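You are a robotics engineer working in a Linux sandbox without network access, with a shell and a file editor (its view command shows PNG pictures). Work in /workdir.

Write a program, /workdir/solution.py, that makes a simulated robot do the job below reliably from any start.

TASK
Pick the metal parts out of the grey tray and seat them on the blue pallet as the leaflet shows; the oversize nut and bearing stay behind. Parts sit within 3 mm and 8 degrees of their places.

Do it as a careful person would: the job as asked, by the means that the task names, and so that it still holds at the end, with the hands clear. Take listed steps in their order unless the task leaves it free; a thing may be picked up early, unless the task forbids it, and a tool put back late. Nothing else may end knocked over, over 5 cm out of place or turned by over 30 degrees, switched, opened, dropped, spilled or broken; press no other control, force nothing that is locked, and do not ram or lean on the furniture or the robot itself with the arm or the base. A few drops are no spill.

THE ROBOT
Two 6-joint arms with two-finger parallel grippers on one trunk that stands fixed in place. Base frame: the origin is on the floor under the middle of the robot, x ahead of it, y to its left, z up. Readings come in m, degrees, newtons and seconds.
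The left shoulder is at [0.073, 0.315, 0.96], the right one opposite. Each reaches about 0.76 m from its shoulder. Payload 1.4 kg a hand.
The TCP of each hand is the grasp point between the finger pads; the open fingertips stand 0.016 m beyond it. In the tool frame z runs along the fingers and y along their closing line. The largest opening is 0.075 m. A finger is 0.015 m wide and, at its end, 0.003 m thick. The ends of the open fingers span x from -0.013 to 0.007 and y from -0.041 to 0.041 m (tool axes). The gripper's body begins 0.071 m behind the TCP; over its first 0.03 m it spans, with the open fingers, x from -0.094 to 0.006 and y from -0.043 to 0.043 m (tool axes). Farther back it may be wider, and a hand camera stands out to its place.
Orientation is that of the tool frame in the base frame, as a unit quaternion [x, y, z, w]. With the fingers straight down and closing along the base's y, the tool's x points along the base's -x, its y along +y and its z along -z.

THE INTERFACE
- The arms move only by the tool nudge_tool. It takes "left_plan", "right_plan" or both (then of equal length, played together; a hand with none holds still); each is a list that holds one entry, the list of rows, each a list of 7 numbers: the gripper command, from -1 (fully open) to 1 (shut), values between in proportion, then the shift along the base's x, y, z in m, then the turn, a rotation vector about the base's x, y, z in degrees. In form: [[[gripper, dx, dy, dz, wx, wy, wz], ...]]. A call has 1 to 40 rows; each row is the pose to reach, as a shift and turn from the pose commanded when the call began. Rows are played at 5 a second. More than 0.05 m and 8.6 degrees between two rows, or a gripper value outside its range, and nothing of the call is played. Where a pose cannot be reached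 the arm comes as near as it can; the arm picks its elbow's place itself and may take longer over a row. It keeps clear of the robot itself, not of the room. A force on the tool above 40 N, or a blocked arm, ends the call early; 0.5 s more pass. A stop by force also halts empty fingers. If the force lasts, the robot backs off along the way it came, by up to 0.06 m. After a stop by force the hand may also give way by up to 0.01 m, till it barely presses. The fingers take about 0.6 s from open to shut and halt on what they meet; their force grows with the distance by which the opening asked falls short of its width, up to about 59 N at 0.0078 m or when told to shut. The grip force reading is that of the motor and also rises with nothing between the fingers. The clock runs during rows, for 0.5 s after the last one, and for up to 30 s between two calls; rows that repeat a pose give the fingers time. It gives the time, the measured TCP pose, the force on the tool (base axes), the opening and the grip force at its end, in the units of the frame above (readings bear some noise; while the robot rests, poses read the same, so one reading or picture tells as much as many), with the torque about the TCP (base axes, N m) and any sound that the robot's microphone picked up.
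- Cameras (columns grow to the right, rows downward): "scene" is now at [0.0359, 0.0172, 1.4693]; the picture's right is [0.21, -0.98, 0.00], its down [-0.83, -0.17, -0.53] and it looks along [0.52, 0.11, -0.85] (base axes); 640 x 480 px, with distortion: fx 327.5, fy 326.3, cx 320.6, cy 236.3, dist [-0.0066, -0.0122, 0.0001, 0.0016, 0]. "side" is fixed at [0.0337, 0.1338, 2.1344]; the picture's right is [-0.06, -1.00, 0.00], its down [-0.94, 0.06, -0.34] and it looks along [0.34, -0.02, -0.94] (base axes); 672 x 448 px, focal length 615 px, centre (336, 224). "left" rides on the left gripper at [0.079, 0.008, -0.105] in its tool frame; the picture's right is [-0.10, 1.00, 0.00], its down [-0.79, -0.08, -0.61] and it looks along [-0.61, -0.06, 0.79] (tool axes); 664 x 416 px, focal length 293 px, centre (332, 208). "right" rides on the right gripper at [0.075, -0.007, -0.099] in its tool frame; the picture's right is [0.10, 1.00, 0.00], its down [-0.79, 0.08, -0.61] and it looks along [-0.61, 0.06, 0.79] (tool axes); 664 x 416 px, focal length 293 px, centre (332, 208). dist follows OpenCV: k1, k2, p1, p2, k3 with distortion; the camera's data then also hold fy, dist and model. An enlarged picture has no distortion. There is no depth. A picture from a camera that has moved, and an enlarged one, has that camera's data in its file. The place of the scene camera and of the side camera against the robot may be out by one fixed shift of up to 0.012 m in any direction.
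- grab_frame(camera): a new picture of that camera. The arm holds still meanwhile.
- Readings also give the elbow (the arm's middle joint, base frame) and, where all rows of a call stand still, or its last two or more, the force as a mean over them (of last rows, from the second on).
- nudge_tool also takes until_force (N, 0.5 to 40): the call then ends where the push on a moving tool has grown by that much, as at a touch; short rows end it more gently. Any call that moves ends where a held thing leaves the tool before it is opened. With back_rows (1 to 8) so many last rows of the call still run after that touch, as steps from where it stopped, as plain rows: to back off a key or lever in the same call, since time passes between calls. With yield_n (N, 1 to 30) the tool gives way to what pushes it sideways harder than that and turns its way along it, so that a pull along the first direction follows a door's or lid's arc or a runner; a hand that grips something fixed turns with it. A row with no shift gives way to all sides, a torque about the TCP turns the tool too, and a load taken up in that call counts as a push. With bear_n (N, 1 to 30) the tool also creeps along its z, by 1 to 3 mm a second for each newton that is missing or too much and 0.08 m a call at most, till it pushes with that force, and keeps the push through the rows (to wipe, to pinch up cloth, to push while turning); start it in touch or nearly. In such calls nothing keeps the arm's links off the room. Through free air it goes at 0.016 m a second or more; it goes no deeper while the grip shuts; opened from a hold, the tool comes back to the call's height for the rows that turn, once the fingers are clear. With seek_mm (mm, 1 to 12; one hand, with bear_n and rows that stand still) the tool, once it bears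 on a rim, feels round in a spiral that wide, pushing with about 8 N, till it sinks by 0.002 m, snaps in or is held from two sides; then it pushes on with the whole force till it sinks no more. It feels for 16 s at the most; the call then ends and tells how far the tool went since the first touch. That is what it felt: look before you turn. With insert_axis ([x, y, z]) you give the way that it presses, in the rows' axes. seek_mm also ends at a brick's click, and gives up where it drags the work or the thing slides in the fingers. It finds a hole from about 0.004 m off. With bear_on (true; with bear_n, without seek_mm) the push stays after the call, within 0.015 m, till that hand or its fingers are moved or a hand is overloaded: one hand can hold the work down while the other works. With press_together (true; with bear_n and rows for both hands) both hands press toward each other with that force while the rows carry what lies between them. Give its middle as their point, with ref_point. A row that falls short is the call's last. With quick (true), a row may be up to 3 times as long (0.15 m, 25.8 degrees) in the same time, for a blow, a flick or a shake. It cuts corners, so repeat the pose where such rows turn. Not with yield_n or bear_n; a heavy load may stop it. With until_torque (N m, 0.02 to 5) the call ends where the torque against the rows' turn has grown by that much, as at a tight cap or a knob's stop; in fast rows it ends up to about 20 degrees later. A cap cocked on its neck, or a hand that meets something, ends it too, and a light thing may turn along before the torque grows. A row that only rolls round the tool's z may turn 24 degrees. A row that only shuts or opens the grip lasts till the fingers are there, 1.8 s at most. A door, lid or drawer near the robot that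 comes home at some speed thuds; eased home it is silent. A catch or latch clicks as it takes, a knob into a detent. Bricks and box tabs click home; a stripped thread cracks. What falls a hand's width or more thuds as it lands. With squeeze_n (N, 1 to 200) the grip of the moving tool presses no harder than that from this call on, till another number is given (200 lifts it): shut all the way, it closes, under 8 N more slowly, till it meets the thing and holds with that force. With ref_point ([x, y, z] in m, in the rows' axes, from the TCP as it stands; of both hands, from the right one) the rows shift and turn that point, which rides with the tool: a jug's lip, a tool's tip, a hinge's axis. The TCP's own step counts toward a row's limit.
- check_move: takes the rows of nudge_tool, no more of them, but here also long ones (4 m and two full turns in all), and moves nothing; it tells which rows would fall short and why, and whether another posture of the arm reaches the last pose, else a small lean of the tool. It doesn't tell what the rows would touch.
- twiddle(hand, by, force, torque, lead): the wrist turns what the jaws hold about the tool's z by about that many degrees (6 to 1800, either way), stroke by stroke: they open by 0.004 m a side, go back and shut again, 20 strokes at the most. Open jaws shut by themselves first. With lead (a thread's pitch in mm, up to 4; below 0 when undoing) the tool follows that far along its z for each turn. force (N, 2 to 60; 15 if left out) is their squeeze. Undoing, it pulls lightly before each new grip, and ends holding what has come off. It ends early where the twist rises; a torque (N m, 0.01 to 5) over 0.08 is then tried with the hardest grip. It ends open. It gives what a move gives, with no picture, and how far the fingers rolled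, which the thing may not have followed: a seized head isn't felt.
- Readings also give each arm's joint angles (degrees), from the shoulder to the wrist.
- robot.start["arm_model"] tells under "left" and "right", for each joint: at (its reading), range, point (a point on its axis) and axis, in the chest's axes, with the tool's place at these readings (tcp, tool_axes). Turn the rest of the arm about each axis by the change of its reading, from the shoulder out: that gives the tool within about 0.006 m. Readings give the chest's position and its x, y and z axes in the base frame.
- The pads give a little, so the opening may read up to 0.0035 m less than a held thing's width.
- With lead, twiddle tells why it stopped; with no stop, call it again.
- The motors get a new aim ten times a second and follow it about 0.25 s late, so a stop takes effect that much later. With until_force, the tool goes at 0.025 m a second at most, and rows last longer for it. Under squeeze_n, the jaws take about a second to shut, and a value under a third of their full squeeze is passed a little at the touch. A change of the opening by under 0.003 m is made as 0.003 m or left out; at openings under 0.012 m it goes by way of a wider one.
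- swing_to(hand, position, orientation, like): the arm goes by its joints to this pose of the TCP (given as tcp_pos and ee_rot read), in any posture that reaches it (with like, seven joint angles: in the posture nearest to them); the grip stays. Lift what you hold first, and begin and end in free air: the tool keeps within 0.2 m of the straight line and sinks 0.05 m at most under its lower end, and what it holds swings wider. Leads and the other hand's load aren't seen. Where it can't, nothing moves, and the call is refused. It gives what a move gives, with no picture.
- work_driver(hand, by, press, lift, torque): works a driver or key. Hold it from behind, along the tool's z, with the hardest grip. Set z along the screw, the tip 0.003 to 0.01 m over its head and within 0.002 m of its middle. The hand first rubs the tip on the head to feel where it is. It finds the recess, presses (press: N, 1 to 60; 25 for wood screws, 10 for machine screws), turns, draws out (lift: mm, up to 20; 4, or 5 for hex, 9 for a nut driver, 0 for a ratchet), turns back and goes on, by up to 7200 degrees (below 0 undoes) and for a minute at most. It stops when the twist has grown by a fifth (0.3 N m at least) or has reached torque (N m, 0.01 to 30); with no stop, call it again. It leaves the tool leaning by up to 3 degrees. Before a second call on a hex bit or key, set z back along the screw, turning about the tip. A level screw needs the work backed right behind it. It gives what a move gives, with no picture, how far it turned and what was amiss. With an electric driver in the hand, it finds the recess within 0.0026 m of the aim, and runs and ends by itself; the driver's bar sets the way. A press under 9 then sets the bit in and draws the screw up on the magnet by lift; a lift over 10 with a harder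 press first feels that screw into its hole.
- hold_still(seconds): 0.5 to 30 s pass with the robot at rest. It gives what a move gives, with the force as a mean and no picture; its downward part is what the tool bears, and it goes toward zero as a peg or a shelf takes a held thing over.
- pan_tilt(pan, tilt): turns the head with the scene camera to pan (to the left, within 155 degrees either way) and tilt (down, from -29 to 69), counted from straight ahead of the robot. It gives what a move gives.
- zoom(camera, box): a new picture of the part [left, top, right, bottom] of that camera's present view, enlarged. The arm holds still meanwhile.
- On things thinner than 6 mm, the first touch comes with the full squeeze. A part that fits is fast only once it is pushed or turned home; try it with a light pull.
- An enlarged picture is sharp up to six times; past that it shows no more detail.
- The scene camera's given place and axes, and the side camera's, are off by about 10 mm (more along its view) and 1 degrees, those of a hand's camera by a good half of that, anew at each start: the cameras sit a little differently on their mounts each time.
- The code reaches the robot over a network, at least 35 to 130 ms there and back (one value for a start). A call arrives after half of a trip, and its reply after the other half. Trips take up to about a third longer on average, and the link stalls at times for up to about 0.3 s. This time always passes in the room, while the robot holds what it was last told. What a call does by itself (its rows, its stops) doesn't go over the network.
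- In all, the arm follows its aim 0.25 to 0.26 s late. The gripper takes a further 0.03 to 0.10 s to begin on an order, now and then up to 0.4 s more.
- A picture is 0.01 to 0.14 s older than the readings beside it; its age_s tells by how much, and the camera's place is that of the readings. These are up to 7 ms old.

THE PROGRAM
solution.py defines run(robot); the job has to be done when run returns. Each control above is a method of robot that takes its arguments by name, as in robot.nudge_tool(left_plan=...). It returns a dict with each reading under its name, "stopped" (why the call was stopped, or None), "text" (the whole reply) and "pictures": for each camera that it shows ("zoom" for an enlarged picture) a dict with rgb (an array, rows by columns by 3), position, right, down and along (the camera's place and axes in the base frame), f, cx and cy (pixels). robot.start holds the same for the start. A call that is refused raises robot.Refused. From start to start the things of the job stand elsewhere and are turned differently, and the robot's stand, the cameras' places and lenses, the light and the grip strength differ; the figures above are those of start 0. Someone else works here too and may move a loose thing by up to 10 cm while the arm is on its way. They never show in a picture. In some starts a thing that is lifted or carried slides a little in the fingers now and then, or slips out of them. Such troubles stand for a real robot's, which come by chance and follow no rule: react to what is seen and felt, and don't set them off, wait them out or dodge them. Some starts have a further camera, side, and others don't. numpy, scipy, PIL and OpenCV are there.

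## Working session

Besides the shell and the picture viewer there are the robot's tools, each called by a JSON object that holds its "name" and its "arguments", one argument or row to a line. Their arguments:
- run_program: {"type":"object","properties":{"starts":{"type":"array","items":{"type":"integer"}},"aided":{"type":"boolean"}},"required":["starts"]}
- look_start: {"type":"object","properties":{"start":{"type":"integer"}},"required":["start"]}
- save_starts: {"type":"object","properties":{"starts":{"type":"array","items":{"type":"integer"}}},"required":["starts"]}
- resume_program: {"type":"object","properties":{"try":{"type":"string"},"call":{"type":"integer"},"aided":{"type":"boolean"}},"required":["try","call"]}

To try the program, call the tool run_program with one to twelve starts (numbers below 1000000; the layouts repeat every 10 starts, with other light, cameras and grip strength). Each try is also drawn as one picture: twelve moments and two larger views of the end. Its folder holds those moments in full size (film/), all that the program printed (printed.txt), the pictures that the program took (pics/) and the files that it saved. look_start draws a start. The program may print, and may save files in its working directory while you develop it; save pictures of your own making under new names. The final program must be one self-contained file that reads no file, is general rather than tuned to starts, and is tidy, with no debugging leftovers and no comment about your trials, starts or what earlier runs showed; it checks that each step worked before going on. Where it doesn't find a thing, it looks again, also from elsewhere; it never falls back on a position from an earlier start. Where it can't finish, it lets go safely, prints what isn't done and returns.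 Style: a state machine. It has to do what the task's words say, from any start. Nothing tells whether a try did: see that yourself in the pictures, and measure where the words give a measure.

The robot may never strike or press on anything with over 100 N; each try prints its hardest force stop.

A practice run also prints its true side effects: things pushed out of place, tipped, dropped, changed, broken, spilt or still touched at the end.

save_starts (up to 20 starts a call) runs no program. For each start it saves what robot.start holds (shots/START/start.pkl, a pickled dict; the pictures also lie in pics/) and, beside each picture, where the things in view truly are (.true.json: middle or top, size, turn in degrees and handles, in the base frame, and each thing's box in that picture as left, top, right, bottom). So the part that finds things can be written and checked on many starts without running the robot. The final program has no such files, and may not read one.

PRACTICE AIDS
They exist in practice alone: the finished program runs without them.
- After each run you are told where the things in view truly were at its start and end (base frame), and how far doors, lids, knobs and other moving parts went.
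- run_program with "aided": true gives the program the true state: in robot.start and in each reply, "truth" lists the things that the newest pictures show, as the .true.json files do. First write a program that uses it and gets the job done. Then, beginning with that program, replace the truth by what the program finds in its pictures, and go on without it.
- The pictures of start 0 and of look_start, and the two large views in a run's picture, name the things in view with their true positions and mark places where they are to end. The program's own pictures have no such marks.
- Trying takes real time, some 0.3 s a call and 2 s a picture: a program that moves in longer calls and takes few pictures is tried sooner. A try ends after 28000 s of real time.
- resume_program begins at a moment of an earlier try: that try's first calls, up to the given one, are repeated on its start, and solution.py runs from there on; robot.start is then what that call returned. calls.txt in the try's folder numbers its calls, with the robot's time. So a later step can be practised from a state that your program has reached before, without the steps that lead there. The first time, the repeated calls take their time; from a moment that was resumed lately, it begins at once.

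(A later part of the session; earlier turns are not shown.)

{"name": "run_program", "arguments": {
  "starts": [1],
  "aided": true
}}

```text
start 1: the program ran to its end; ended at 7 s after 18 calls; force stops 0; side effects: none; picture: runs/004_start1/film.png
truly, at the start (base frame, m): kit pallet middle [0.451, -0.28, 0.761], turned -18.0 degrees; cap screw middle [0.406, 0.221, 0.812], turned 14.0 degrees; cap screw middle [0.429, -0.003, 0.812], turned -7.0 degrees; bronze bush middle [0.479, 0.243, 0.817], turned -83.0 degrees; bronze bush middle [0.425, 0.071, 0.817], turned -83.0 degrees; shaft collar middle [0.509, -0.015, 0.811], turned 117.0 degrees; shaft collar middle [0.352, 0.099, 0.811], turned -8.0 degrees; toothed pulley middle [0.411, 0.142, 0.817], turned -83.0 degrees; ball bearing middle [0.338, 0.163, 0.811], turned -83.0 degrees; steel nut middle [0.499, 0.115, 0.811], turned -69.0 degrees; steel nut middle [0.324, 0.226, 0.811], turned -42.0 degrees; parallel key middle [0.481, 0.173, 0.81], turned -21.0 degrees; parallel key middle [0.363, -0.025, 0.81], turned 21.0 degrees; oversize nut middle [0.345, 0.039, 0.813], turned -63.0 degrees; leaflet middle [0.743, -0.211, 0.873], turned -83.0 degrees; oversize bearing middle [0.493, 0.05, 0.811], turned -83.0 degrees
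truly, at the end (base frame, m): kit pallet middle [0.451, -0.28, 0.761], turned -18.0 degrees; cap screw middle [0.406, 0.221, 0.812], turned 14.0 degrees; cap screw middle [0.429, -0.003, 0.812], turned -7.0 degrees; bronze bush middle [0.479, 0.243, 0.817], turned -83.0 degrees; bronze bush middle [0.425, 0.071, 0.817], turned -83.0 degrees; shaft collar middle [0.509, -0.015, 0.811], turned 117.0 degrees; shaft collar middle [0.352, 0.099, 0.811], turned -8.0 degrees; toothed pulley middle [0.411, 0.142, 0.817], turned -83.0 degrees; ball bearing middle [0.338, 0.163, 0.811], turned -83.0 degrees; steel nut middle [0.499, 0.115, 0.811], turned -69.0 degrees; steel nut middle [0.324, 0.226, 0.811], turned -42.0 degrees; parallel key middle [0.481, 0.173, 0.81], turned -21.0 degrees; parallel key middle [0.363, -0.025, 0.81], turned 21.0 degrees
_keys(['stopped', 'text', 'taken', 'truth', 'pictures'])
3.55 times; it has an f, cx and cy of its own dict_keys(['stopped', 'text', '3.55 times; it has an f, cx and cy of its own', 'truth', 'pictures']) {'position': array([ 0.0463, -0.0198,  1.4813]), 'right': array([-0.2093, -0.9779,  0.    ]), 'down': array([-0.7496,  0.1604, -0.6421]), 'along': array([ 0.6279, -0.1344, -0.7666]), 'f': 1138.9, 'cx': 270.0, 'cy': 439.9, 'age_s': 0.134, 'rgb': (480, 640, 3)}
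6.53 times; it has an f, cx and cy of its own dict_keys(['stopped', 'text', '6.53 times; it has an f, cx and cy of its own', 'truth', 'pictures']) {'position': array([ 0.0463, -0.0198,  1.4813]), 'right': array([-0.2093, -0.9779,  0.    ]), 'down': array([-0.7496,  0.1604, -0.6422]), 'along': array([ 0.6279, -0.1344, -0.7666]), 'f': 2094.2, 'cx': -66.3, 'cy': 394.0, 'age_s': 0.104, 'rgb': (480, 640, 3)}
4.35 times; it has an f, cx and cy of its own dict_keys(['stopped', 'text', '4.35 times; it has an f, cx and cy of its own', 'truth', 'pictures']) {'position': array([ 0.0463, -0.0198,  1.4813]), 'right': array([-0.2093, -0.9779,  0.    ]), 'down': array([-0.7496,  0.1604, -0.6422]), 'along': array([ 0.6279, -0.1344, -0.7666]), 'f': 1394.2, 'cx': 38.8, 'cy': 44.4, 'age_s': 0.117, 'rgb': (480, 640, 3)}
7.58 times; it has an f, cx and cy of its own dict_keys(['stopped', 'text', '7.58 times; it has an f, cx and cy of its own', 'truth', 'pictures']) {'position': array([ 0.0463, -0.0198,  1.4813]), 'right': array([-0.2093, -0.9779,  0.    ]), 'down': array([-0.7496,  0.1604, -0.6422]), 'along': array([ 0.6279, -0.1344, -0.7666]), 'f': 2431.4, 'cx': -378.7, 'cy': -310.4, 'age_s': 0.129, 'rgb': (480, 640, 3)}
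3.72 times; it has an f, cx and cy of its own dict_keys(['stopped', 'text', '3.72 times; it has an f, cx and cy of its own', 'truth', 'pictures']) {'position': array([ 0.0463, -0.0198,  1.4813]), 'right': array([-0.2093, -0.9779,  0.    ]), 'down': array([-0.7496,  0.1604, -0.6422]), 'along': array([ 0.6279, -0.1344, -0.7666]), 'f': 1193.4, 'cx': 714.5, 'cy': -61.9, 'age_s': 0.106, 'rgb': (480, 640, 3)}
6.84 times; it has an f, cx and cy of its own dict_keys(['stopped', 'text', '6.84 times; it has an f, cx and cy of its own', 'truth', 'pictures']) {'position': array([ 0.0463, -0.0198,  1.4813]), 'right': array([-0.2093, -0.9779,  0.    ]), 'down': array([-0.7496,  0.1604, -0.6422]), 'along': array([ 0.6279, -0.1344, -0.7666]), 'f': 2193.3, 'cx': 749.7, 'cy': -518.4, 'age_s': 0.105, 'rgb': (480, 640, 3)}
```

```bash
cd /workdir/runs/004_start1; ls . pics; cat calls.txt | head -30; head -25 printed.txt | cut -c1-400; python3 -c "
import cv2,glob,numpy as np
f=sorted(glob.glob('pics/*zoom*.png'));I=[cv2.imread(x) for x in f]
for k,n in enumerate(['leaf','pal','tray']):
    J=I[k*5+1:k*5+5]
    cv2.imwrite(f'/tmp/{n}.png',np.vstack([np.hstack([J[0],J[2]]),np.hstack([J[1],J[3]])]))
"
```

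```text
.:
calls.txt
film
film.png
pics
printed.txt
solution.py

pics:
000_left.json
000_left.png
000_right.json
000_right.png
000_scene.json
000_scene.png
000_side.json
000_side.png
003_scene.json
003_scene.png
004_zoom.json
004_zoom.png
005_zoom.json
005_zoom.png
006_zoom.json
006_zoom.png
007_zoom.json
007_zoom.png
008_zoom.json
008_zoom.png
009_zoom.json
009_zoom.png
010_zoom.json
010_zoom.png
011_zoom.json
011_zoom.png
012_zoom.json
012_zoom.png
013_zoom.json
013_zoom.png
014_zoom.json
014_zoom.png
015_zoom.json
015_zoom.png
016_zoom.json
016_zoom.png
017_zoom.json
017_zoom.png
018_zoom.json
018_zoom.png
1 3.6 s nudge_tool
2 4.8 s pan_tilt
3 4.9 s grab_frame
4 5.0 s zoom
5 5.1 s zoom
6 5.2 s zoom
7 5.2 s zoom
8 5.3 s zoom
9 5.5 s zoom
10 5.6 s zoom
11 5.7 s zoom
12 5.8 s zoom
13 5.9 s zoom
14 6.0 s zoom
15 6.2 s zoom
16 6.3 s zoom
17 6.4 s zoom
18 6.5 s zoom
time_s: 3.6
left_tcp_pos: [0.1997, 0.5485, 0.9993]
left_ee_rot: [-0.003, 1.0, 0.009, -0.004]
left_force: [-2.5, -4.2, -1.2]
left_wrist_torque: [0.04, 0.01, 0.04]
left_gripper_width: 0.075
left_grasp_force: 0.1
left_joint angles: [-53.0, 7.7, 0.0, 92.1, 79.7, 91.0, -52.6]
left_elbow: [0.0929, 0.3442, 1.2221]
right_tcp_pos: [0.1993, -0.5486, 1.0001]
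right_ee_rot: [-0.004, 1.0, -0.008, -0.004]
right_force: [-2.0, 4.6, -3.7]
right_wrist_torque: [-0.08, -0.06, -0.09]
right_gripper_width: 0.075
right_grasp_force: 0.1
right_joint angles: [-53.1, 7.7, 0.0, 91.9, 80.0, 90.9, -53.6]
right_elbow: [0.0929, -0.3438, 1.2221]
left joints allow a turn about the tool's z of: [60.0, -180.0]
right joints allow a turn about the tool's z of: [180.0, -60.0]
chest position: [-0.0001, 0.0001, 0.96]
chest axes: [[1.0, 0.0, 0.0], [0.0, 1.0, 0.0], [0.0, 0.0, 1.0]]
head pan, tilt: [-10.8, 60.1] dict_keys(['stopped', 'text', 'time_s', 'left_tcp_pos', 'left_ee_rot', 'left_force', 'left_wrist_torque', 'left_gripper_width', 'left_grasp_force', 'left_joint angles', 'left_elbow', 'right_tcp_pos', 'right_ee_rot', 'right_force', 'right_wrist_torque', 'right_gripper_width', 'right_grasp_force', 'right_joint angles', 'right_elbow', "left joints allow a turn about the 
dict_keys(['stopped', 'text', 'taken', 'truth', 'pictures'])
3.55 times; it has an f, cx and cy of its own dict_keys(['stopped', 'text', '3.55 times; it has an f, cx and cy of its own', 'truth', 'pictures']) {'position': array([ 0.0463, -0.0198,  1.4813]), 'right': array([-0.2093, -0.9779,  0.    ]), 'down': array([-0.7496,  0.1604, -0.6421]), 'along': array([ 0.6279, -0.1344, -0.7666]), 'f': 1138.9, 'cx': 270.0, 'cy': 439.9, 'age_s': 0.134, 'rgb': (480, 64
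6.53 times; it has an f, cx and cy of its own dict_keys(['stopped', 'text', '6.53 times; it has an f, cx and cy of its own', 'truth', 'pictures']) {'position': array([ 0.0463, -0.0198,  1.4813]), 'right': array([-0.2093, -0.9779,  0.    ]), 'down': array([-0.7496,  0.1604, -0.6422]), 'along': array([ 0.6279, -0.1344, -0.7666]), 'f': 2094.2, 'cx': -66.3, 'cy': 394.0, 'age_s': 0.104, 'rgb': (480, 64
```

View /tmp/leaf.png

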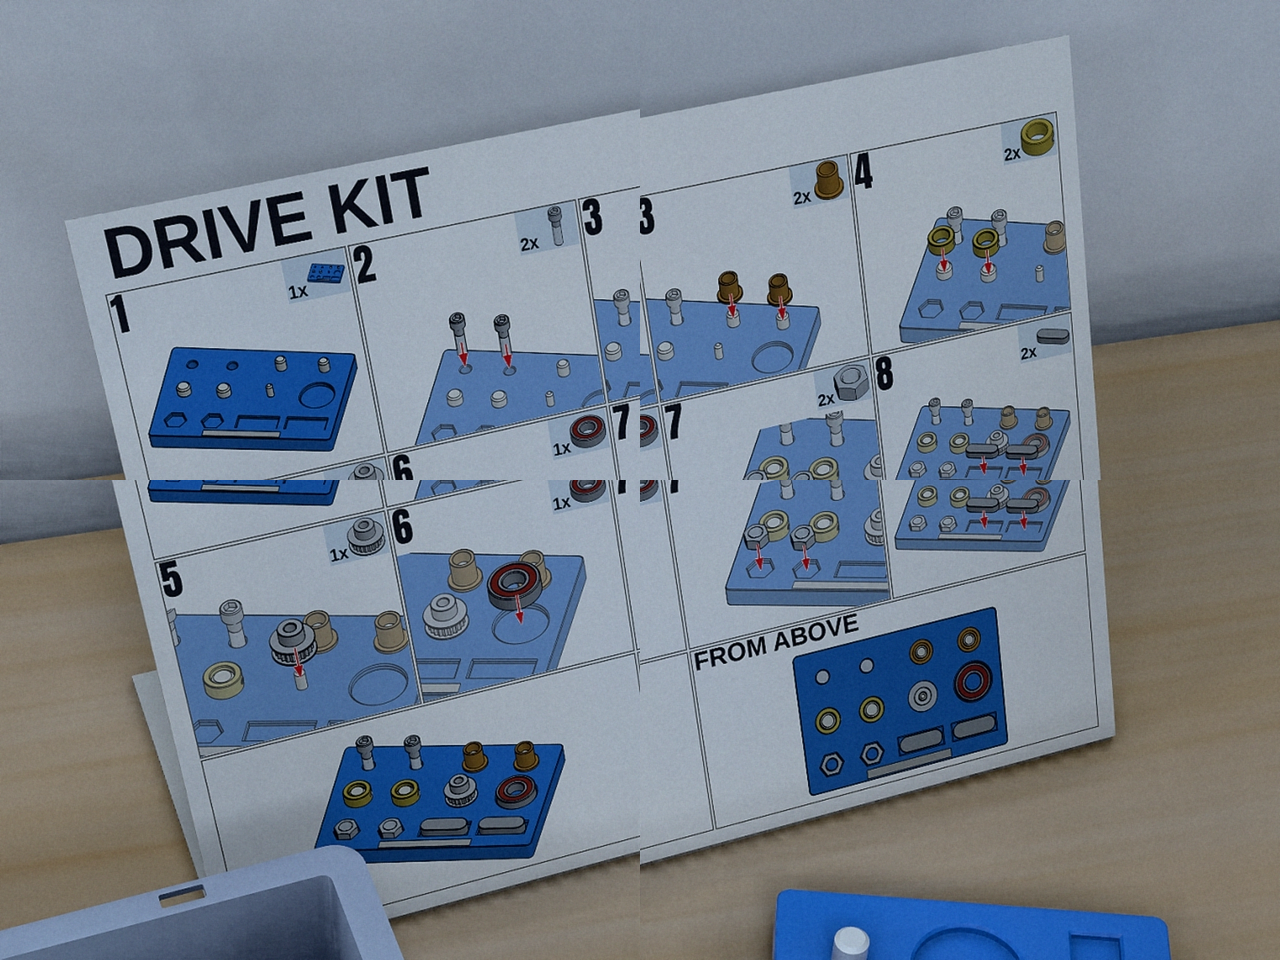

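View /tmp/pal.png

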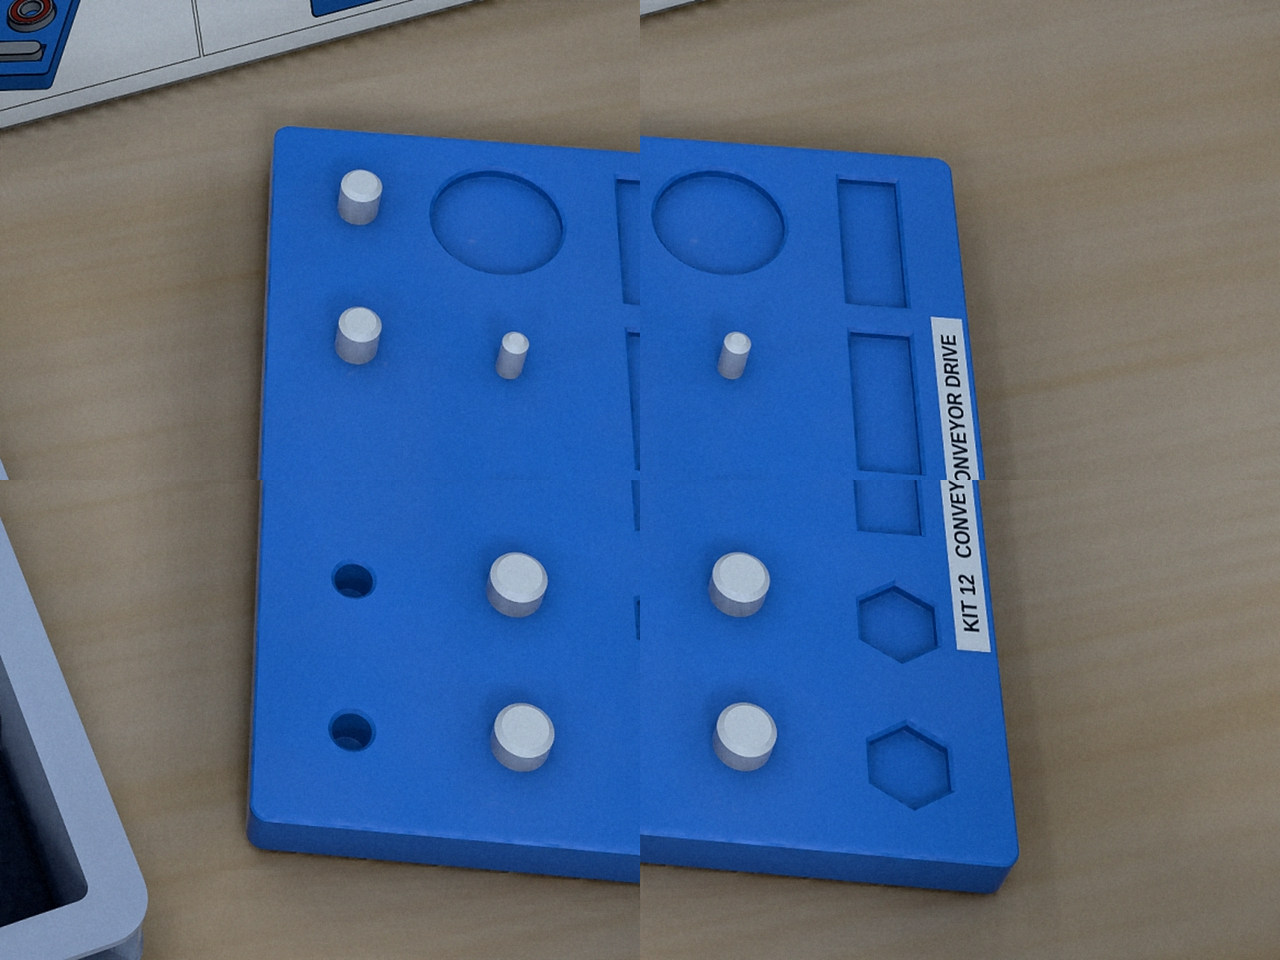

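View /tmp/tray.png

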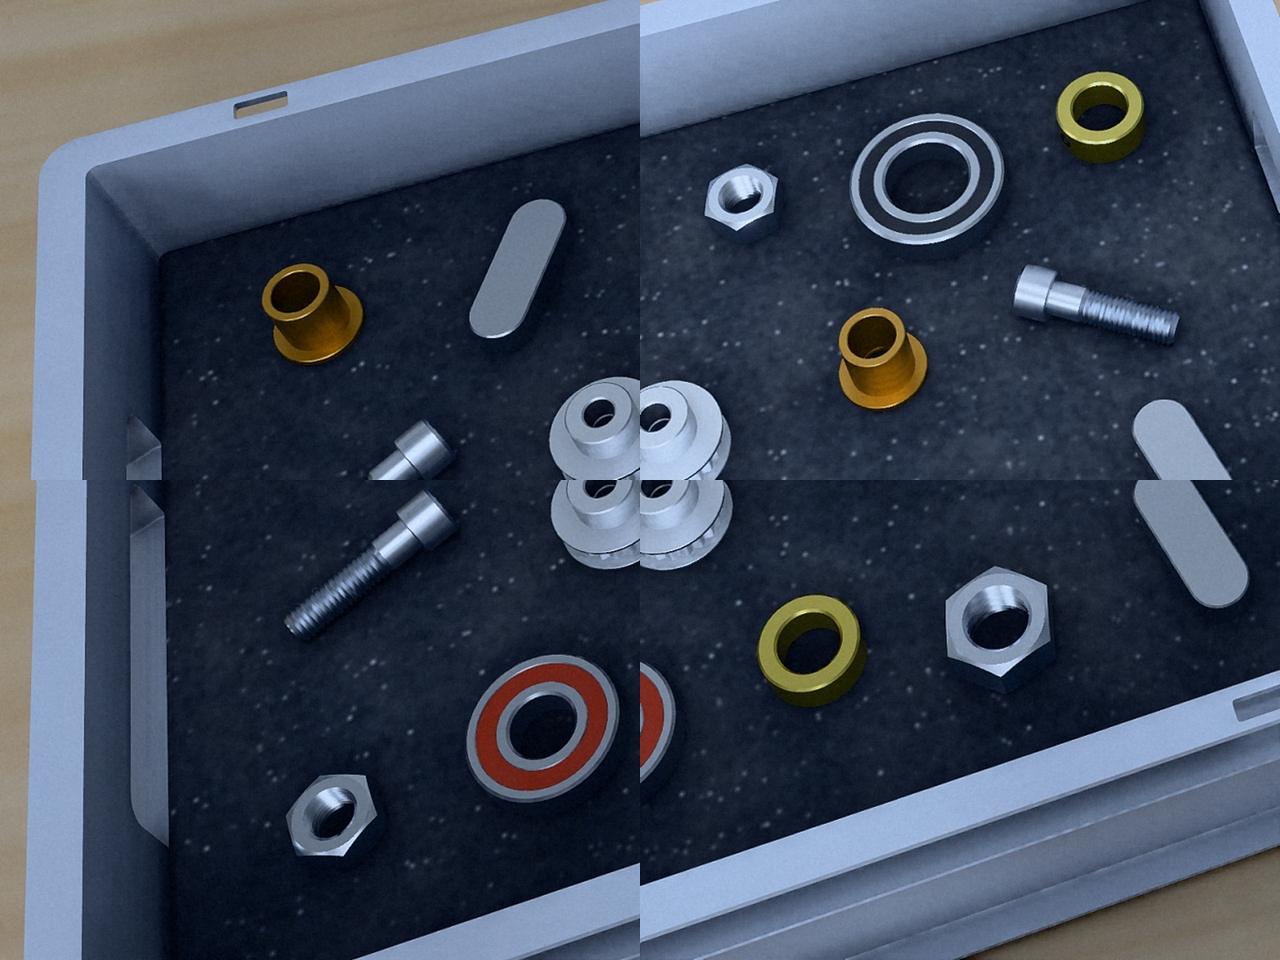

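```bash
mkdir -p /workdir/dev && cd /workdir/dev; cat > kin0.py <<'E'
import numpy as np, pickle
from scipy.spatial.transform import Rotation as Ro
np.set_printoptions(precision=4,suppress=True,linewidth=160)
for s in range(0,20,3):
    d=pickle.load(open(f'../shots/{s}/start.pkl','rb'))
    for h in('left','right'):
        m=d['arm_model'][h]
        P=np.array(m['point']);A=np.array(m['axis']);at=np.array(m['at'])
        # bring to the reference readings
        ref=np.array([0,0,0,90,90,90,0.])
        R=np.eye(3);t=np.zeros(3);out=[]
        for i in range(7):
            if i==2: continue
            a=A[i]/np.linalg.norm(A[i])
            out.append((R@P[i]+t,R@a))
            Ri=Ro.from_rotvec(a*np.radians(ref[i]-at[i])).as_matrix()
            t=R@(P[i]-Ri@P[i])+t;R=R@Ri
        if s==0:
            for o in out: print(o)
        print(s,h,R@m['tcp']+t,(R@np.array(m['tool_axes']).T).ravel(), np.array(m['tcp'])+d['chest position']-d[h+'_tcp_pos'])
        p=d['pictures'][h]
        Rt=np.array(m['tool_axes']).T
        print('     cam',Rt.T@(p['position']-d[h+'_tcp_pos']),Rt.T@p['right'],Rt.T@p['along'],p['f'],p['rgb'].shape,p.get('dist'))
E
python3 kin0.py; which gcc cc g++ clang; python3 -c "import numba" ; python3 -c "import matplotlib; print(matplotlib.__version__)"; pip list 2>/dev/null | head -40
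```

```text
(array([ 0.06  ,  0.3   , -0.0409]), array([ 0.,  0., -1.]))
(array([0.08, 0.3 , 0.  ]), array([-0.0001,  1.    ,  0.    ]))
(array([0.08  , 0.3   , 0.2639]), array([-0.0001,  1.    , -0.    ]))
(array([0.325, 0.3  , 0.324]), array([-0.0001,  1.    ,  0.    ]))
(array([0.3646, 0.3   , 0.25  ]), array([ 1.    ,  0.0001, -0.0001]))
(array([0.325 , 0.3   , 0.2147]), array([ 0.0001, -0.0001,  1.    ]))
0 left [0.281  0.3    0.0837] [-1.     -0.     -0.0001 -0.0001  1.      0.0001  0.0001  0.     -1.    ] [0.0001 0.     0.0001]
     cam [ 0.0785  0.0079 -0.1041] [-0.0991  0.9951 -0.0005] [-0.6081 -0.0602  0.7915] 293.2 (416, 664, 3) None
(array([ 0.06  , -0.3   , -0.0409]), array([0., 0., 1.]))
(array([ 0.08, -0.3 ,  0.  ]), array([0.0001, 1.    , 0.    ]))
(array([ 0.08 , -0.3  ,  0.264]), array([0.0001, 1.    , 0.    ]))
(array([ 0.3251, -0.3   ,  0.324 ]), array([0.0001, 1.    , 0.    ]))
(array([ 0.3646, -0.3   ,  0.25  ]), array([-1.    ,  0.0001,  0.0001]))
(array([ 0.3251, -0.3   ,  0.2147]), array([-0., -0., -1.]))
0 right [ 0.281  -0.3001  0.0837] [-1.      0.0001 -0.      0.0001  1.     -0.      0.     -0.     -1.    ] [0.0001 0.0001 0.    ]
     cam [ 0.0756 -0.0078 -0.0992] [ 0.0961  0.9953 -0.0011] [-0.6083  0.0596  0.7915] 293.2 (416, 664, 3) None
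3 left [0.2811 0.3    0.0837] [-1.      0.0002  0.0001  0.0001  1.      0.     -0.0001  0.     -1.    ] [-0.0003  0.      0.0001]
     cam [ 0.0773  0.0075 -0.1029] [-0.0965  0.9953 -0.0004] [-0.6091 -0.0588  0.791 ] 293.2 (416, 664, 3) None
3 right [ 0.281  -0.3001  0.0837] [-1.  0. -0. -0.  1. -0.  0. -0. -1.] [-0.0002 -0.0001  0.    ]
     cam [ 0.08   -0.0081 -0.1049] [ 0.0982  0.9952 -0.0004] [-0.6087  0.0604  0.7911] 293.2 (416, 664, 3) None
6 left [0.281  0.3    0.0837] [-1.     -0.0001  0.     -0.0001  1.      0.     -0.      0.     -1.    ] [-0.0002  0.0001 -0.0002]
     cam [ 0.0795  0.009  -0.1038] [-0.0977  0.9952 -0.0003] [-0.6083 -0.0595  0.7915] 293.2 (416, 664, 3) None
6 right [ 0.281  -0.3     0.0836] [-1.     -0.     -0.0001 -0.      1.     -0.      0.0001 -0.0001 -1.    ] [ 0.     -0.0001  0.    ]
     cam [ 0.0788 -0.0085 -0.1052] [ 0.0976  0.9953 -0.0009] [-0.6084  0.0605  0.7914] 293.2 (416, 664, 3) None
9 left [0.281  0.3    0.0837] [-1.     -0.0001  0.0001 -0.0001  1.     -0.     -0.     -0.     -1.    ] [0.     0.0002 0.0003]
     cam [ 0.0801  0.0074 -0.1041] [-0.0961  0.9954 -0.0003] [-0.6097 -0.0586  0.7905] 293.2 (416, 664, 3) None
9 right [ 0.281  -0.3     0.0837] [-1.     -0.     -0.     -0.      1.     -0.0001  0.0001 -0.0001 -1.    ] [0.0001 0.0002 0.0003]
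     cam [ 0.0784 -0.0074 -0.1052] [ 0.0988  0.9952 -0.0002] [-0.6098  0.0606  0.7902] 293.2 (416, 664, 3) None
12 left [0.281  0.3    0.0837] [-1.     -0.      0.     -0.0001  1.     -0.0001  0.     -0.0001 -1.    ] [0.0001 0.0002 0.0001]
     cam [ 0.0795  0.0087 -0.1039] [-0.0965  0.9954 -0.0022] [-0.6089 -0.0572  0.7911] 293.2 (416, 664, 3) None
12 right [ 0.281  -0.3     0.0837] [-1.     -0.      0.     -0.0001  1.     -0.      0.     -0.0001 -1.    ] [0.     0.     0.0001]
     cam [ 0.0787 -0.0084 -0.1051] [ 0.0985  0.9951 -0.0023] [-0.6089  0.0621  0.7908] 293.2 (416, 664, 3) None
15 left [0.281  0.3    0.0837] [-1.     -0.      0.0002  0.      1.     -0.     -0.0002 -0.0001 -1.    ] [ 0.0001  0.0001 -0.    ]
     cam [ 0.0782  0.0079 -0.1042] [-0.0957  0.9954 -0.0002] [-0.6093 -0.0583  0.7908] 293.2 (416, 664, 3) None
15 right [ 0.281  -0.3     0.0837] [-1.      0.     -0.0001  0.      1.     -0.     -0.      0.     -1.    ] [-0.0001 -0.0001  0.0001]
     cam [ 0.08   -0.0084 -0.1051] [ 0.0991  0.9951 -0.0003] [-0.609   0.0609  0.7908] 293.2 (416, 664, 3) None
18 left [0.281  0.3    0.0837] [-1.     -0.0001 -0.     -0.0001  1.     -0.      0.     -0.     -1.    ] [-0.0002 -0.0001  0.0001]
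     cam [ 0.0784  0.0071 -0.1039] [-0.0977  0.9953  0.0009] [-0.61   -0.0606  0.7901] 293.2 (416, 664, 3) None
18 right [ 0.281  -0.3     0.0837] [-1.     -0.0001  0.0001  0.      1.     -0.0001 -0.0001 -0.     -1.    ] [ 0.0001  0.     -0.    ]
     cam [ 0.0802 -0.0073 -0.1048] [0.0974 0.9952 0.0009] [-0.61    0.0589  0.7903] 293.2 (416, 664, 3) Nonewhich: no gcc in (/usr/local/sbin:/usr/local/bin:/usr/sbin:/usr/bin:/sbin:/bin)
which: no cc in (/usr/local/sbin:/usr/local/bin:/usr/sbin:/usr/bin:/sbin:/bin)
which: no g++ in (/usr/local/sbin:/usr/local/bin:/usr/sbin:/usr/bin:/sbin:/bin)
which: no clang in (/usr/local/sbin:/usr/local/bin:/usr/sbin:/usr/bin:/sbin:/bin)
Traceback (most recent call last):
  File "<string>", line 1, in <module>
    import numba
ModuleNotFoundError: No module named 'numba'
Traceback (most recent call last):
  File "<string>", line 1, in <module>
    import matplotlib; print(matplotlib.__version__)
    ^^^^^^^^^^^^^^^^^
ModuleNotFoundError: No module named 'matplotlib'
```

```bash
cd /workdir/dev; cat > kin.py <<'E'
import math
import numpy as np
import cv2
from scipy.spatial.transform import Rotation

X, Y, Z = np.eye(3)
SIDE = {"left": -1.0, "right": 1.0}


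def rot(vector):
    return cv2.Rodrigues(np.asarray(vector, float))[0]


def rotvec(matrix):
    return Rotation.from_matrix(matrix).as_rotvec()


def pose(matrix=None, shift=(0, 0, 0)):
    out = np.eye(4)
    if matrix is not None:
        out[:3, :3] = matrix
    out[:3, 3] = shift
    return out


def inv(frame):
    return pose(frame[:3, :3].T, -frame[:3, :3].T @ frame[:3, 3])


def apply(frame, points):
    return np.asarray(points, float) @ frame[:3, :3].T + frame[:3, 3]


def unit(vector):
    vector = np.asarray(vector, float)
    return vector / (np.linalg.norm(vector, axis=-1, keepdims=True) + 1e-12)


def wrap(angle, period=2 * math.pi):
    return (angle + period / 2) % period - period / 2


DOWN = np.diag([-1.0, 1.0, -1.0])
SHOULDER_Z = 0.96
UPPER, FORE, FORE_SKEW = 0.264, math.hypot(0.245, 0.06), math.atan2(0.06, 0.245)
WRIST, HAND, CRANK = 0.074, 0.1663, 0.044
LOW = np.radians([-148, -88, 2, -88, 2, -118])
HIGH = np.radians([173, 118, 175, 88, 178, 118])


def chain(hand, q):
    """Joint axes, points on them and the tool's pose for six joint angles."""
    s = SIDE[hand]
    axes = np.array([s * Z, Y, Y, Y, -s * X, -s * Z])
    points = np.array([[0.06, 0, 0], [0.08, 0, 0], [0.08, 0, UPPER], [0.325, 0, 0.324],
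                       [0.325, 0, 0.25], [0.325, 0, 0.25]]) + [0, -0.3 * s, SHOULDER_Z]
    tool = pose(DOWN, points[5] + [-CRANK, 0, -HAND])
    turns = np.asarray(q) - np.radians([0, 0, 90, 90, 90, 0])
    frame = np.eye(4)
    for i in range(6):
        turn = rot(axes[i] * turns[i])
        step = pose(turn, points[i] - turn @ points[i])
        axes[i], points[i] = frame[:3, :3] @ axes[i], apply(frame, points[i])
        frame = frame @ step
    return axes, points, frame @ tool


def forward(hand, q):
    return chain(hand, q)[2]


def jacobian(hand, q):
    axes, points, tool = chain(hand, q)
    return np.vstack([np.cross(axes, tool[:3, 3] - points).T, axes.T])


def inverse(hand, tool):
    """Joint angles (elbow up) for a tool pose, or None beyond the arm's length."""
    s = SIDE[hand]
    wrist = apply(tool, [-CRANK, 0, -HAND]) - [0.06, -0.3 * s, SHOULDER_Z]
    yaw = math.atan2(wrist[1], wrist[0])
    local = rot(-yaw * Z) @ tool[:3, :3]
    along = local[:, 2]
    roll = -math.asin(np.clip(along[1], -1, 1))
    pitch = math.atan2(-along[0], -along[2])
    rest = (rot(pitch * Y) @ rot(-roll * X)).T @ local @ DOWN
    spin = -math.atan2(rest[1, 0], rest[0, 0])
    reach = math.hypot(wrist[0], wrist[1]) - 0.02 + WRIST * math.sin(pitch)
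    height = wrist[2] + WRIST * math.cos(pitch)
    bend = (reach ** 2 + height ** 2 - UPPER ** 2 - FORE ** 2) / (2 * UPPER * FORE)
    if abs(bend) > 1:
        return None
    bend = math.acos(bend)
    lean = math.atan2(reach, height) - math.atan2(FORE * math.sin(bend), UPPER + FORE * math.cos(bend))
    elbow = bend + FORE_SKEW
    return np.array([s * yaw, lean, elbow, pitch - lean - elbow + math.pi, math.pi / 2 + s * roll, s * spin])


def tool_turn(yaw, pitch):
    """Fingers down, leaning by pitch toward the direction yaw, closing line level."""
    return rot(yaw * Z) @ rot(-pitch * Y) @ DOWN
E
cat > t_kin.py <<'E'
from kin import *
import pickle
np.set_printoptions(precision=4,suppress=True,linewidth=160)
for s in range(0,20,7):
    d=pickle.load(open(f'../shots/{s}/start.pkl','rb'))
    for h in('left','right'):
        m=d['arm_model'][h]; q=np.radians(np.delete(m['at'],2))
        T=forward(h,q); print(T[:3,3]-d[h+'_tcp_pos'],Rotation.from_matrix(T[:3,:3]).as_quat()-d[h+'_ee_rot'],np.degrees(inverse(h,T)-q))
rng=np.random.default_rng(0);e=0
for i in range(500):
    q=np.radians(rng.uniform([-90,0,30,-20,30,-110],[90,60,110,60,150,110]))
    for h in SIDE:
        e=max(e,abs(wrap(inverse(h,forward(h,q))-q)).max())
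print(e)
E
python3 t_kin.py
cat > devlib.py <<'E'
import pickle, time
class Dev:
    def __init__(s, robot):
        s.r=robot; s.log=[]; s.last=robot.start; s.grip={'left':-1,'right':-1}
        s.cmd={h:s.meas(h) for h in SIDE}
    def call(s,name,tag=None,**k):
        a=getattr(s.r,name)(**k)
        if 'left_tcp_pos' in a: s.last=a
        s.log.append(dict(name=name,tag=tag,args=k,cmd={h:s.cmd[h].copy() for h in SIDE},last={k:v for k,v in s.last.items() if k not in('pictures','text','truth')},text=a['text'],truth=a.get('truth'),n=len(s.log)+1))
        return a
    def meas(s,h): return pose(Rotation.from_quat(s.last[h+'_ee_rot']).as_matrix(),s.last[h+'_tcp_pos'])
    def q(s,h): return np.radians(np.delete(s.last[h+'_joint angles'],2))
    def rows(s,h,path,g): return [[float(g),*map(float,T[:3,3]-s.cmd[h][:3,3]),*map(float,np.degrees(rotvec(T[:3,:3]@s.cmd[h][:3,:3].T)))] for T in path]
    def move(s,h,T,g=None,step=0.035,turn=7,hold=1,tag=None,**k):
        if g is not None: s.grip[h]=g
        C=s.cmd[h]; w=rotvec(T[:3,:3]@C[:3,:3].T); d=T[:3,3]-C[:3,3]
        n=int(max(1,np.ceil(np.linalg.norm(d)/step),np.ceil(np.degrees(np.linalg.norm(w))/turn)))
        path=[pose(rot(w*(i+1)/n)@C[:3,:3],C[:3,3]+d*(i+1)/n) for i in range(n)]+[T]*hold
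        rows=s.rows(h,path,s.grip[h]); s.cmd[h]=T.copy()
        a=s.call('nudge_tool',tag=tag,**{h+'_plan':[rows]},**k)
        if a['stopped']: print('stopped',a['stopped'])
        return a
    def pic(s,c,box=None,tag=None):
        if box is None: return s.call('grab_frame',tag=tag,camera=c)['pictures'][c]
        return s.call('zoom',tag=tag,camera=c,box=[float(b) for b in box])['pictures']['zoom']
    def save(s): pickle.dump(s.log,open('log.pkl','wb'))
E
cat > exp1.py <<'E'
def run(robot):
    d=Dev(robot); t0=time.time()
    np.set_printoptions(precision=2,suppress=True,linewidth=160)
    def rep(h):
        qc=inverse(h,d.cmd[h]); qm=inverse(h,d.meas(h)); tau=jacobian(h,qm).T@np.r_[d.last[h+'_force'],d.last[h+'_wrist_torque']]
        print(h,'q',np.degrees(qm),'cmd-q',np.degrees(qc-qm),'tau',tau,'dp',1000*(d.cmd[h]-d.meas(h))[:3,3])
    pal=np.array([0.451,-0.28,0.765])
    d.move('left',pose(tool_turn(0.6,0),[0.25,0.5,1.0])); rep('left')
    for yaw,pitch,off in [(0,0,(-.04,0,.16)),(0,20,(0,0,.14)),(60,0,(0,0,.14)),(-60,0,(0,0,.14)),(90,0,(0,-.03,.1)),(-90,0,(0,.03,.1)),(0,0,(0,0,.07)),(0,20,(.06,0,.07)),(0,-20,(-.06,0,.12))]:
        T=pose(tool_turn(np.radians(yaw),np.radians(pitch)),pal+off)
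        if inverse('right',T) is None: print('skip',yaw,pitch); continue
        d.move('right',T,hold=2); rep('right'); d.pic('right',tag='pal')
        d.pic('right',[332-166,208-104-50,332+166,208+104-50],tag='pal')
    print('t',time.time()-t0)
    d.move('right',pose(tool_turn(0,0.3),[0.42,-0.28,.95]),hold=2)
    for g in(-1,0,0.6,1):
        d.move('right',d.cmd['right'],g=g,hold=4); print(g,d.last['right_gripper_width'],d.last['right_grasp_force'])
        d.pic('right',[332-110,208-69,332+110,208+69],tag='fing')
    d.pic('right',tag='fing')
    print('t',time.time()-t0)
    # small steps of single joints
    d.move('right',pose(tool_turn(0,0.25),[0.5,-0.28,.86]),g=-1,hold=2)
    q0=inverse('right',d.cmd['right']); rep('right')
    for j in range(6):
        print('joint',j)
        for k in [1,2,3,4,5,6,4,2,1,0,-1,-2,-4,-6,0]:
            q=q0.copy(); q[j]+=np.radians(k*(0.3 if j<3 else 0.6))
            d.move('right',forward('right',q),hold=1,tag=('step',j,k)); rep('right')
    print('t',time.time()-t0)
    d.save()
E
cat kin.py devlib.py exp1.py > ../solution.py
```

```text
[-0.0001 -0.0001  0.0001] [-0.0001 -0.     -0.0007 -0.0003] [-0.  0.  0. -0.  0. -0.]
[-0.0001  0.      0.    ] [-0.0001 -0.     -0.      0.0004] [ 0.  0. -0.  0.  0.  0.]
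[-0.0001 -0.      0.    ] [ 0.0005 -0.     -0.0007 -0.    ] [ 0.  0.  0. -0.  0.  0.]
[ 0.      0.0002 -0.    ] [ 0.0004 -0.     -0.0001 -0.0003] [ 0. -0.  0. -0.  0. -0.]
[-0.0003  0.      0.0001] [ 0.0003 -0.      0.0002 -0.    ] [-0.  0. -0.  0.  0. -0.]
[0.0003 0.     0.0002] [ 0.0001 -0.      0.     -0.0003] [ 0. -0.  0. -0.  0.  0.]
1.1546319456101628e-14
```

{"name": "run_program", "arguments": {
  "starts": [1],
  "aided": true
}}

```text
start 1: the program ran to its end; ended at 135 s after 129 calls; force stops 0; side effects: none; picture: runs/005_start1/film.png
truly, at the start (base frame, m): kit pallet middle [0.451, -0.28, 0.761], turned -18.0 degrees; cap screw middle [0.406, 0.221, 0.812], turned 14.0 degrees; cap screw middle [0.429, -0.003, 0.812], turned -7.0 degrees; bronze bush middle [0.479, 0.243, 0.817], turned -83.0 degrees; bronze bush middle [0.425, 0.071, 0.817], turned -83.0 degrees; shaft collar middle [0.509, -0.015, 0.811], turned 117.0 degrees; shaft collar middle [0.352, 0.099, 0.811], turned -8.0 degrees; toothed pulley middle [0.411, 0.142, 0.817], turned -83.0 degrees; ball bearing middle [0.338, 0.163, 0.811], turned -83.0 degrees; steel nut middle [0.499, 0.115, 0.811], turned -69.0 degrees; steel nut middle [0.324, 0.226, 0.811], turned -42.0 degrees; parallel key middle [0.481, 0.173, 0.81], turned -21.0 degrees; parallel key middle [0.363, -0.025, 0.81], turned 21.0 degrees; oversize nut middle [0.345, 0.039, 0.813], turned -63.0 degrees; leaflet middle [0.743, -0.211, 0.873], turned -83.0 degrees; oversize bearing middle [0.493, 0.05, 0.811], turned -83.0 degrees
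truly, at the end (base frame, m): kit pallet middle [0.451, -0.28, 0.761], turned -18.0 degrees; cap screw middle [0.406, 0.221, 0.812], turned 14.0 degrees; cap screw middle [0.429, -0.003, 0.812], turned -7.0 degrees; bronze bush middle [0.479, 0.243, 0.817], turned -83.0 degrees; bronze bush middle [0.425, 0.071, 0.817], turned -83.0 degrees; shaft collar middle [0.509, -0.015, 0.811], turned 117.0 degrees; shaft collar middle [0.352, 0.099, 0.811], turned -8.0 degrees; toothed pulley middle [0.411, 0.142, 0.817], turned -83.0 degrees; ball bearing middle [0.338, 0.163, 0.811], turned -83.0 degrees; steel nut middle [0.499, 0.115, 0.811], turned -69.0 degrees; steel nut middle [0.324, 0.226, 0.811], turned -42.0 degrees; parallel key middle [0.481, 0.173, 0.81], turned -21.0 degrees; parallel key middle [0.363, -0.025, 0.81], turned 21.0 degrees; leaflet middle [0.743, -0.211, 0.873], turned -83.0 degrees; oversize bearing middle [0.493, 0.05, 0.811], turned -83.0 degrees; oversize nut middle [0.345, 0.039, 0.813], turned -63.0 degrees

right q [ 2.44 36.92 81.99 46.39 90.16  2.41] cmd-q [ 0.16  0.45 -0.4   0.35  0.48  0.1 ] tau [-0.01 -0.2  -0.2  -0.08 -0.05  0.01] dp [-0.1 -0.1 -1.6]
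joint 5
right q [ 2.53 36.93 81.97 46.41 90.46  2.82] cmd-q [ 0.06  0.44 -0.38  0.33  0.18  0.29] tau [-0.43 -0.33 -0.09  0.1   0.15 -0.09] dp [-0.1   0.16 -1.6 ]
right q [ 2.49 36.94 81.94 46.54 90.52  3.35] cmd-q [ 0.1   0.43 -0.35  0.2   0.12  0.36] tau [ 0.04 -0.16 -0.16 -0.04 -0.03  0.01] dp [ 0.31  0.72 -1.6 ]
right q [ 2.54 36.97 81.92 46.53 90.5   4.09] cmd-q [ 0.05  0.4  -0.33  0.21  0.14  0.22] tau [ 0.35 -0.2   0.11  0.25 -0.14  0.01] dp [ 0.22  0.18 -1.49]
right q [ 2.51 36.96 81.93 46.52 90.42  4.41] cmd-q [ 0.09  0.41 -0.34  0.22  0.22  0.5 ] tau [-0.02 -0.04 -0.01  0.04  0.01 -0.02] dp [ 0.24  0.44 -1.49]
right q [ 2.55 36.91 82.   46.51 90.42  5.27] cmd-q [ 0.04  0.46 -0.41  0.23  0.22  0.24] tau [ 0.08  0.03  0.15  0.14 -0.06 -0.06] dp [ 0.46 -0.1  -1.59]
right q [ 2.56 36.87 82.06 46.47 90.47  5.62] cmd-q [ 0.03  0.5  -0.47  0.27  0.17  0.49] tau [ 0.01 -0.37 -0.65 -0.41 -0.01 -0.04] dp [ 0.58  0.16 -1.58]
right q [ 2.6  36.89 82.02 46.51 90.56  5.42] cmd-q [-0.01  0.48 -0.44  0.23  0.08 -0.5 ] tau [-0.07 -0.24  0.04  0.19 -0.01  0.  ] dp [ 0.54 -0.66 -1.59]
right q [ 2.53 36.98 81.95 46.49 90.53  4.31] cmd-q [ 0.06  0.39 -0.36  0.24  0.11 -0.6 ] tau [-0.21 -0.07  0.13  0.16  0.06 -0.02] dp [ 0.21 -0.28 -1.3 ]
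right q [ 2.54 36.98 81.92 46.52 90.56  3.63] cmd-q [ 0.05  0.39 -0.34  0.22  0.08 -0.51] tau [ 0.2  -0.11  0.11  0.16 -0.12  0.07] dp [ 0.2  -0.24 -1.4 ]
right q [ 2.57 36.91 82.01 46.5  90.59  2.96] cmd-q [ 0.02  0.46 -0.43  0.24  0.05 -0.45] tau [ 0.11  0.57  0.79  0.42 -0.04  0.02] dp [ 0.5 -0.3 -1.5]
right q [ 2.54 36.9  82.02 46.5  90.5   2.25] cmd-q [ 0.05  0.46 -0.43  0.24  0.14 -0.33] tau [-0.12  0.12  0.46  0.35 -0.01  0.06] dp [ 0.5  -0.26 -1.5 ]
right q [ 2.56 36.96 81.95 46.51 90.54  1.69] cmd-q [ 0.03  0.41 -0.37  0.23  0.1  -0.37] tau [-0.11 -0.04  0.04  0.04 -0.01  0.03] dp [ 0.31 -0.32 -1.4 ]
right q [ 2.48 36.98 81.95 46.5  90.5   0.57] cmd-q [ 0.12  0.39 -0.36  0.24  0.14 -0.45] tau [ 0.22 -0.    0.01  0.03 -0.09  0.02] dp [ 0.24  0.16 -1.29]
right q [ 2.54 36.97 81.99 46.45 90.47 -0.65] cmd-q [ 0.06  0.4  -0.4   0.29  0.17 -0.44] tau [ 0.06  0.18  0.5   0.37 -0.08  0.03] dp [ 0.28 -0.36 -1.18]
right q [ 2.58 37.08 81.71 46.86 90.61  2.28] cmd-q [ 0.01  0.29 -0.13 -0.12  0.03  0.24] tau [-0.17  0.48  1.2   0.86  0.08 -0.09] dp [ 0.7  0.2 -1.5]
t 90.74812388420105
```

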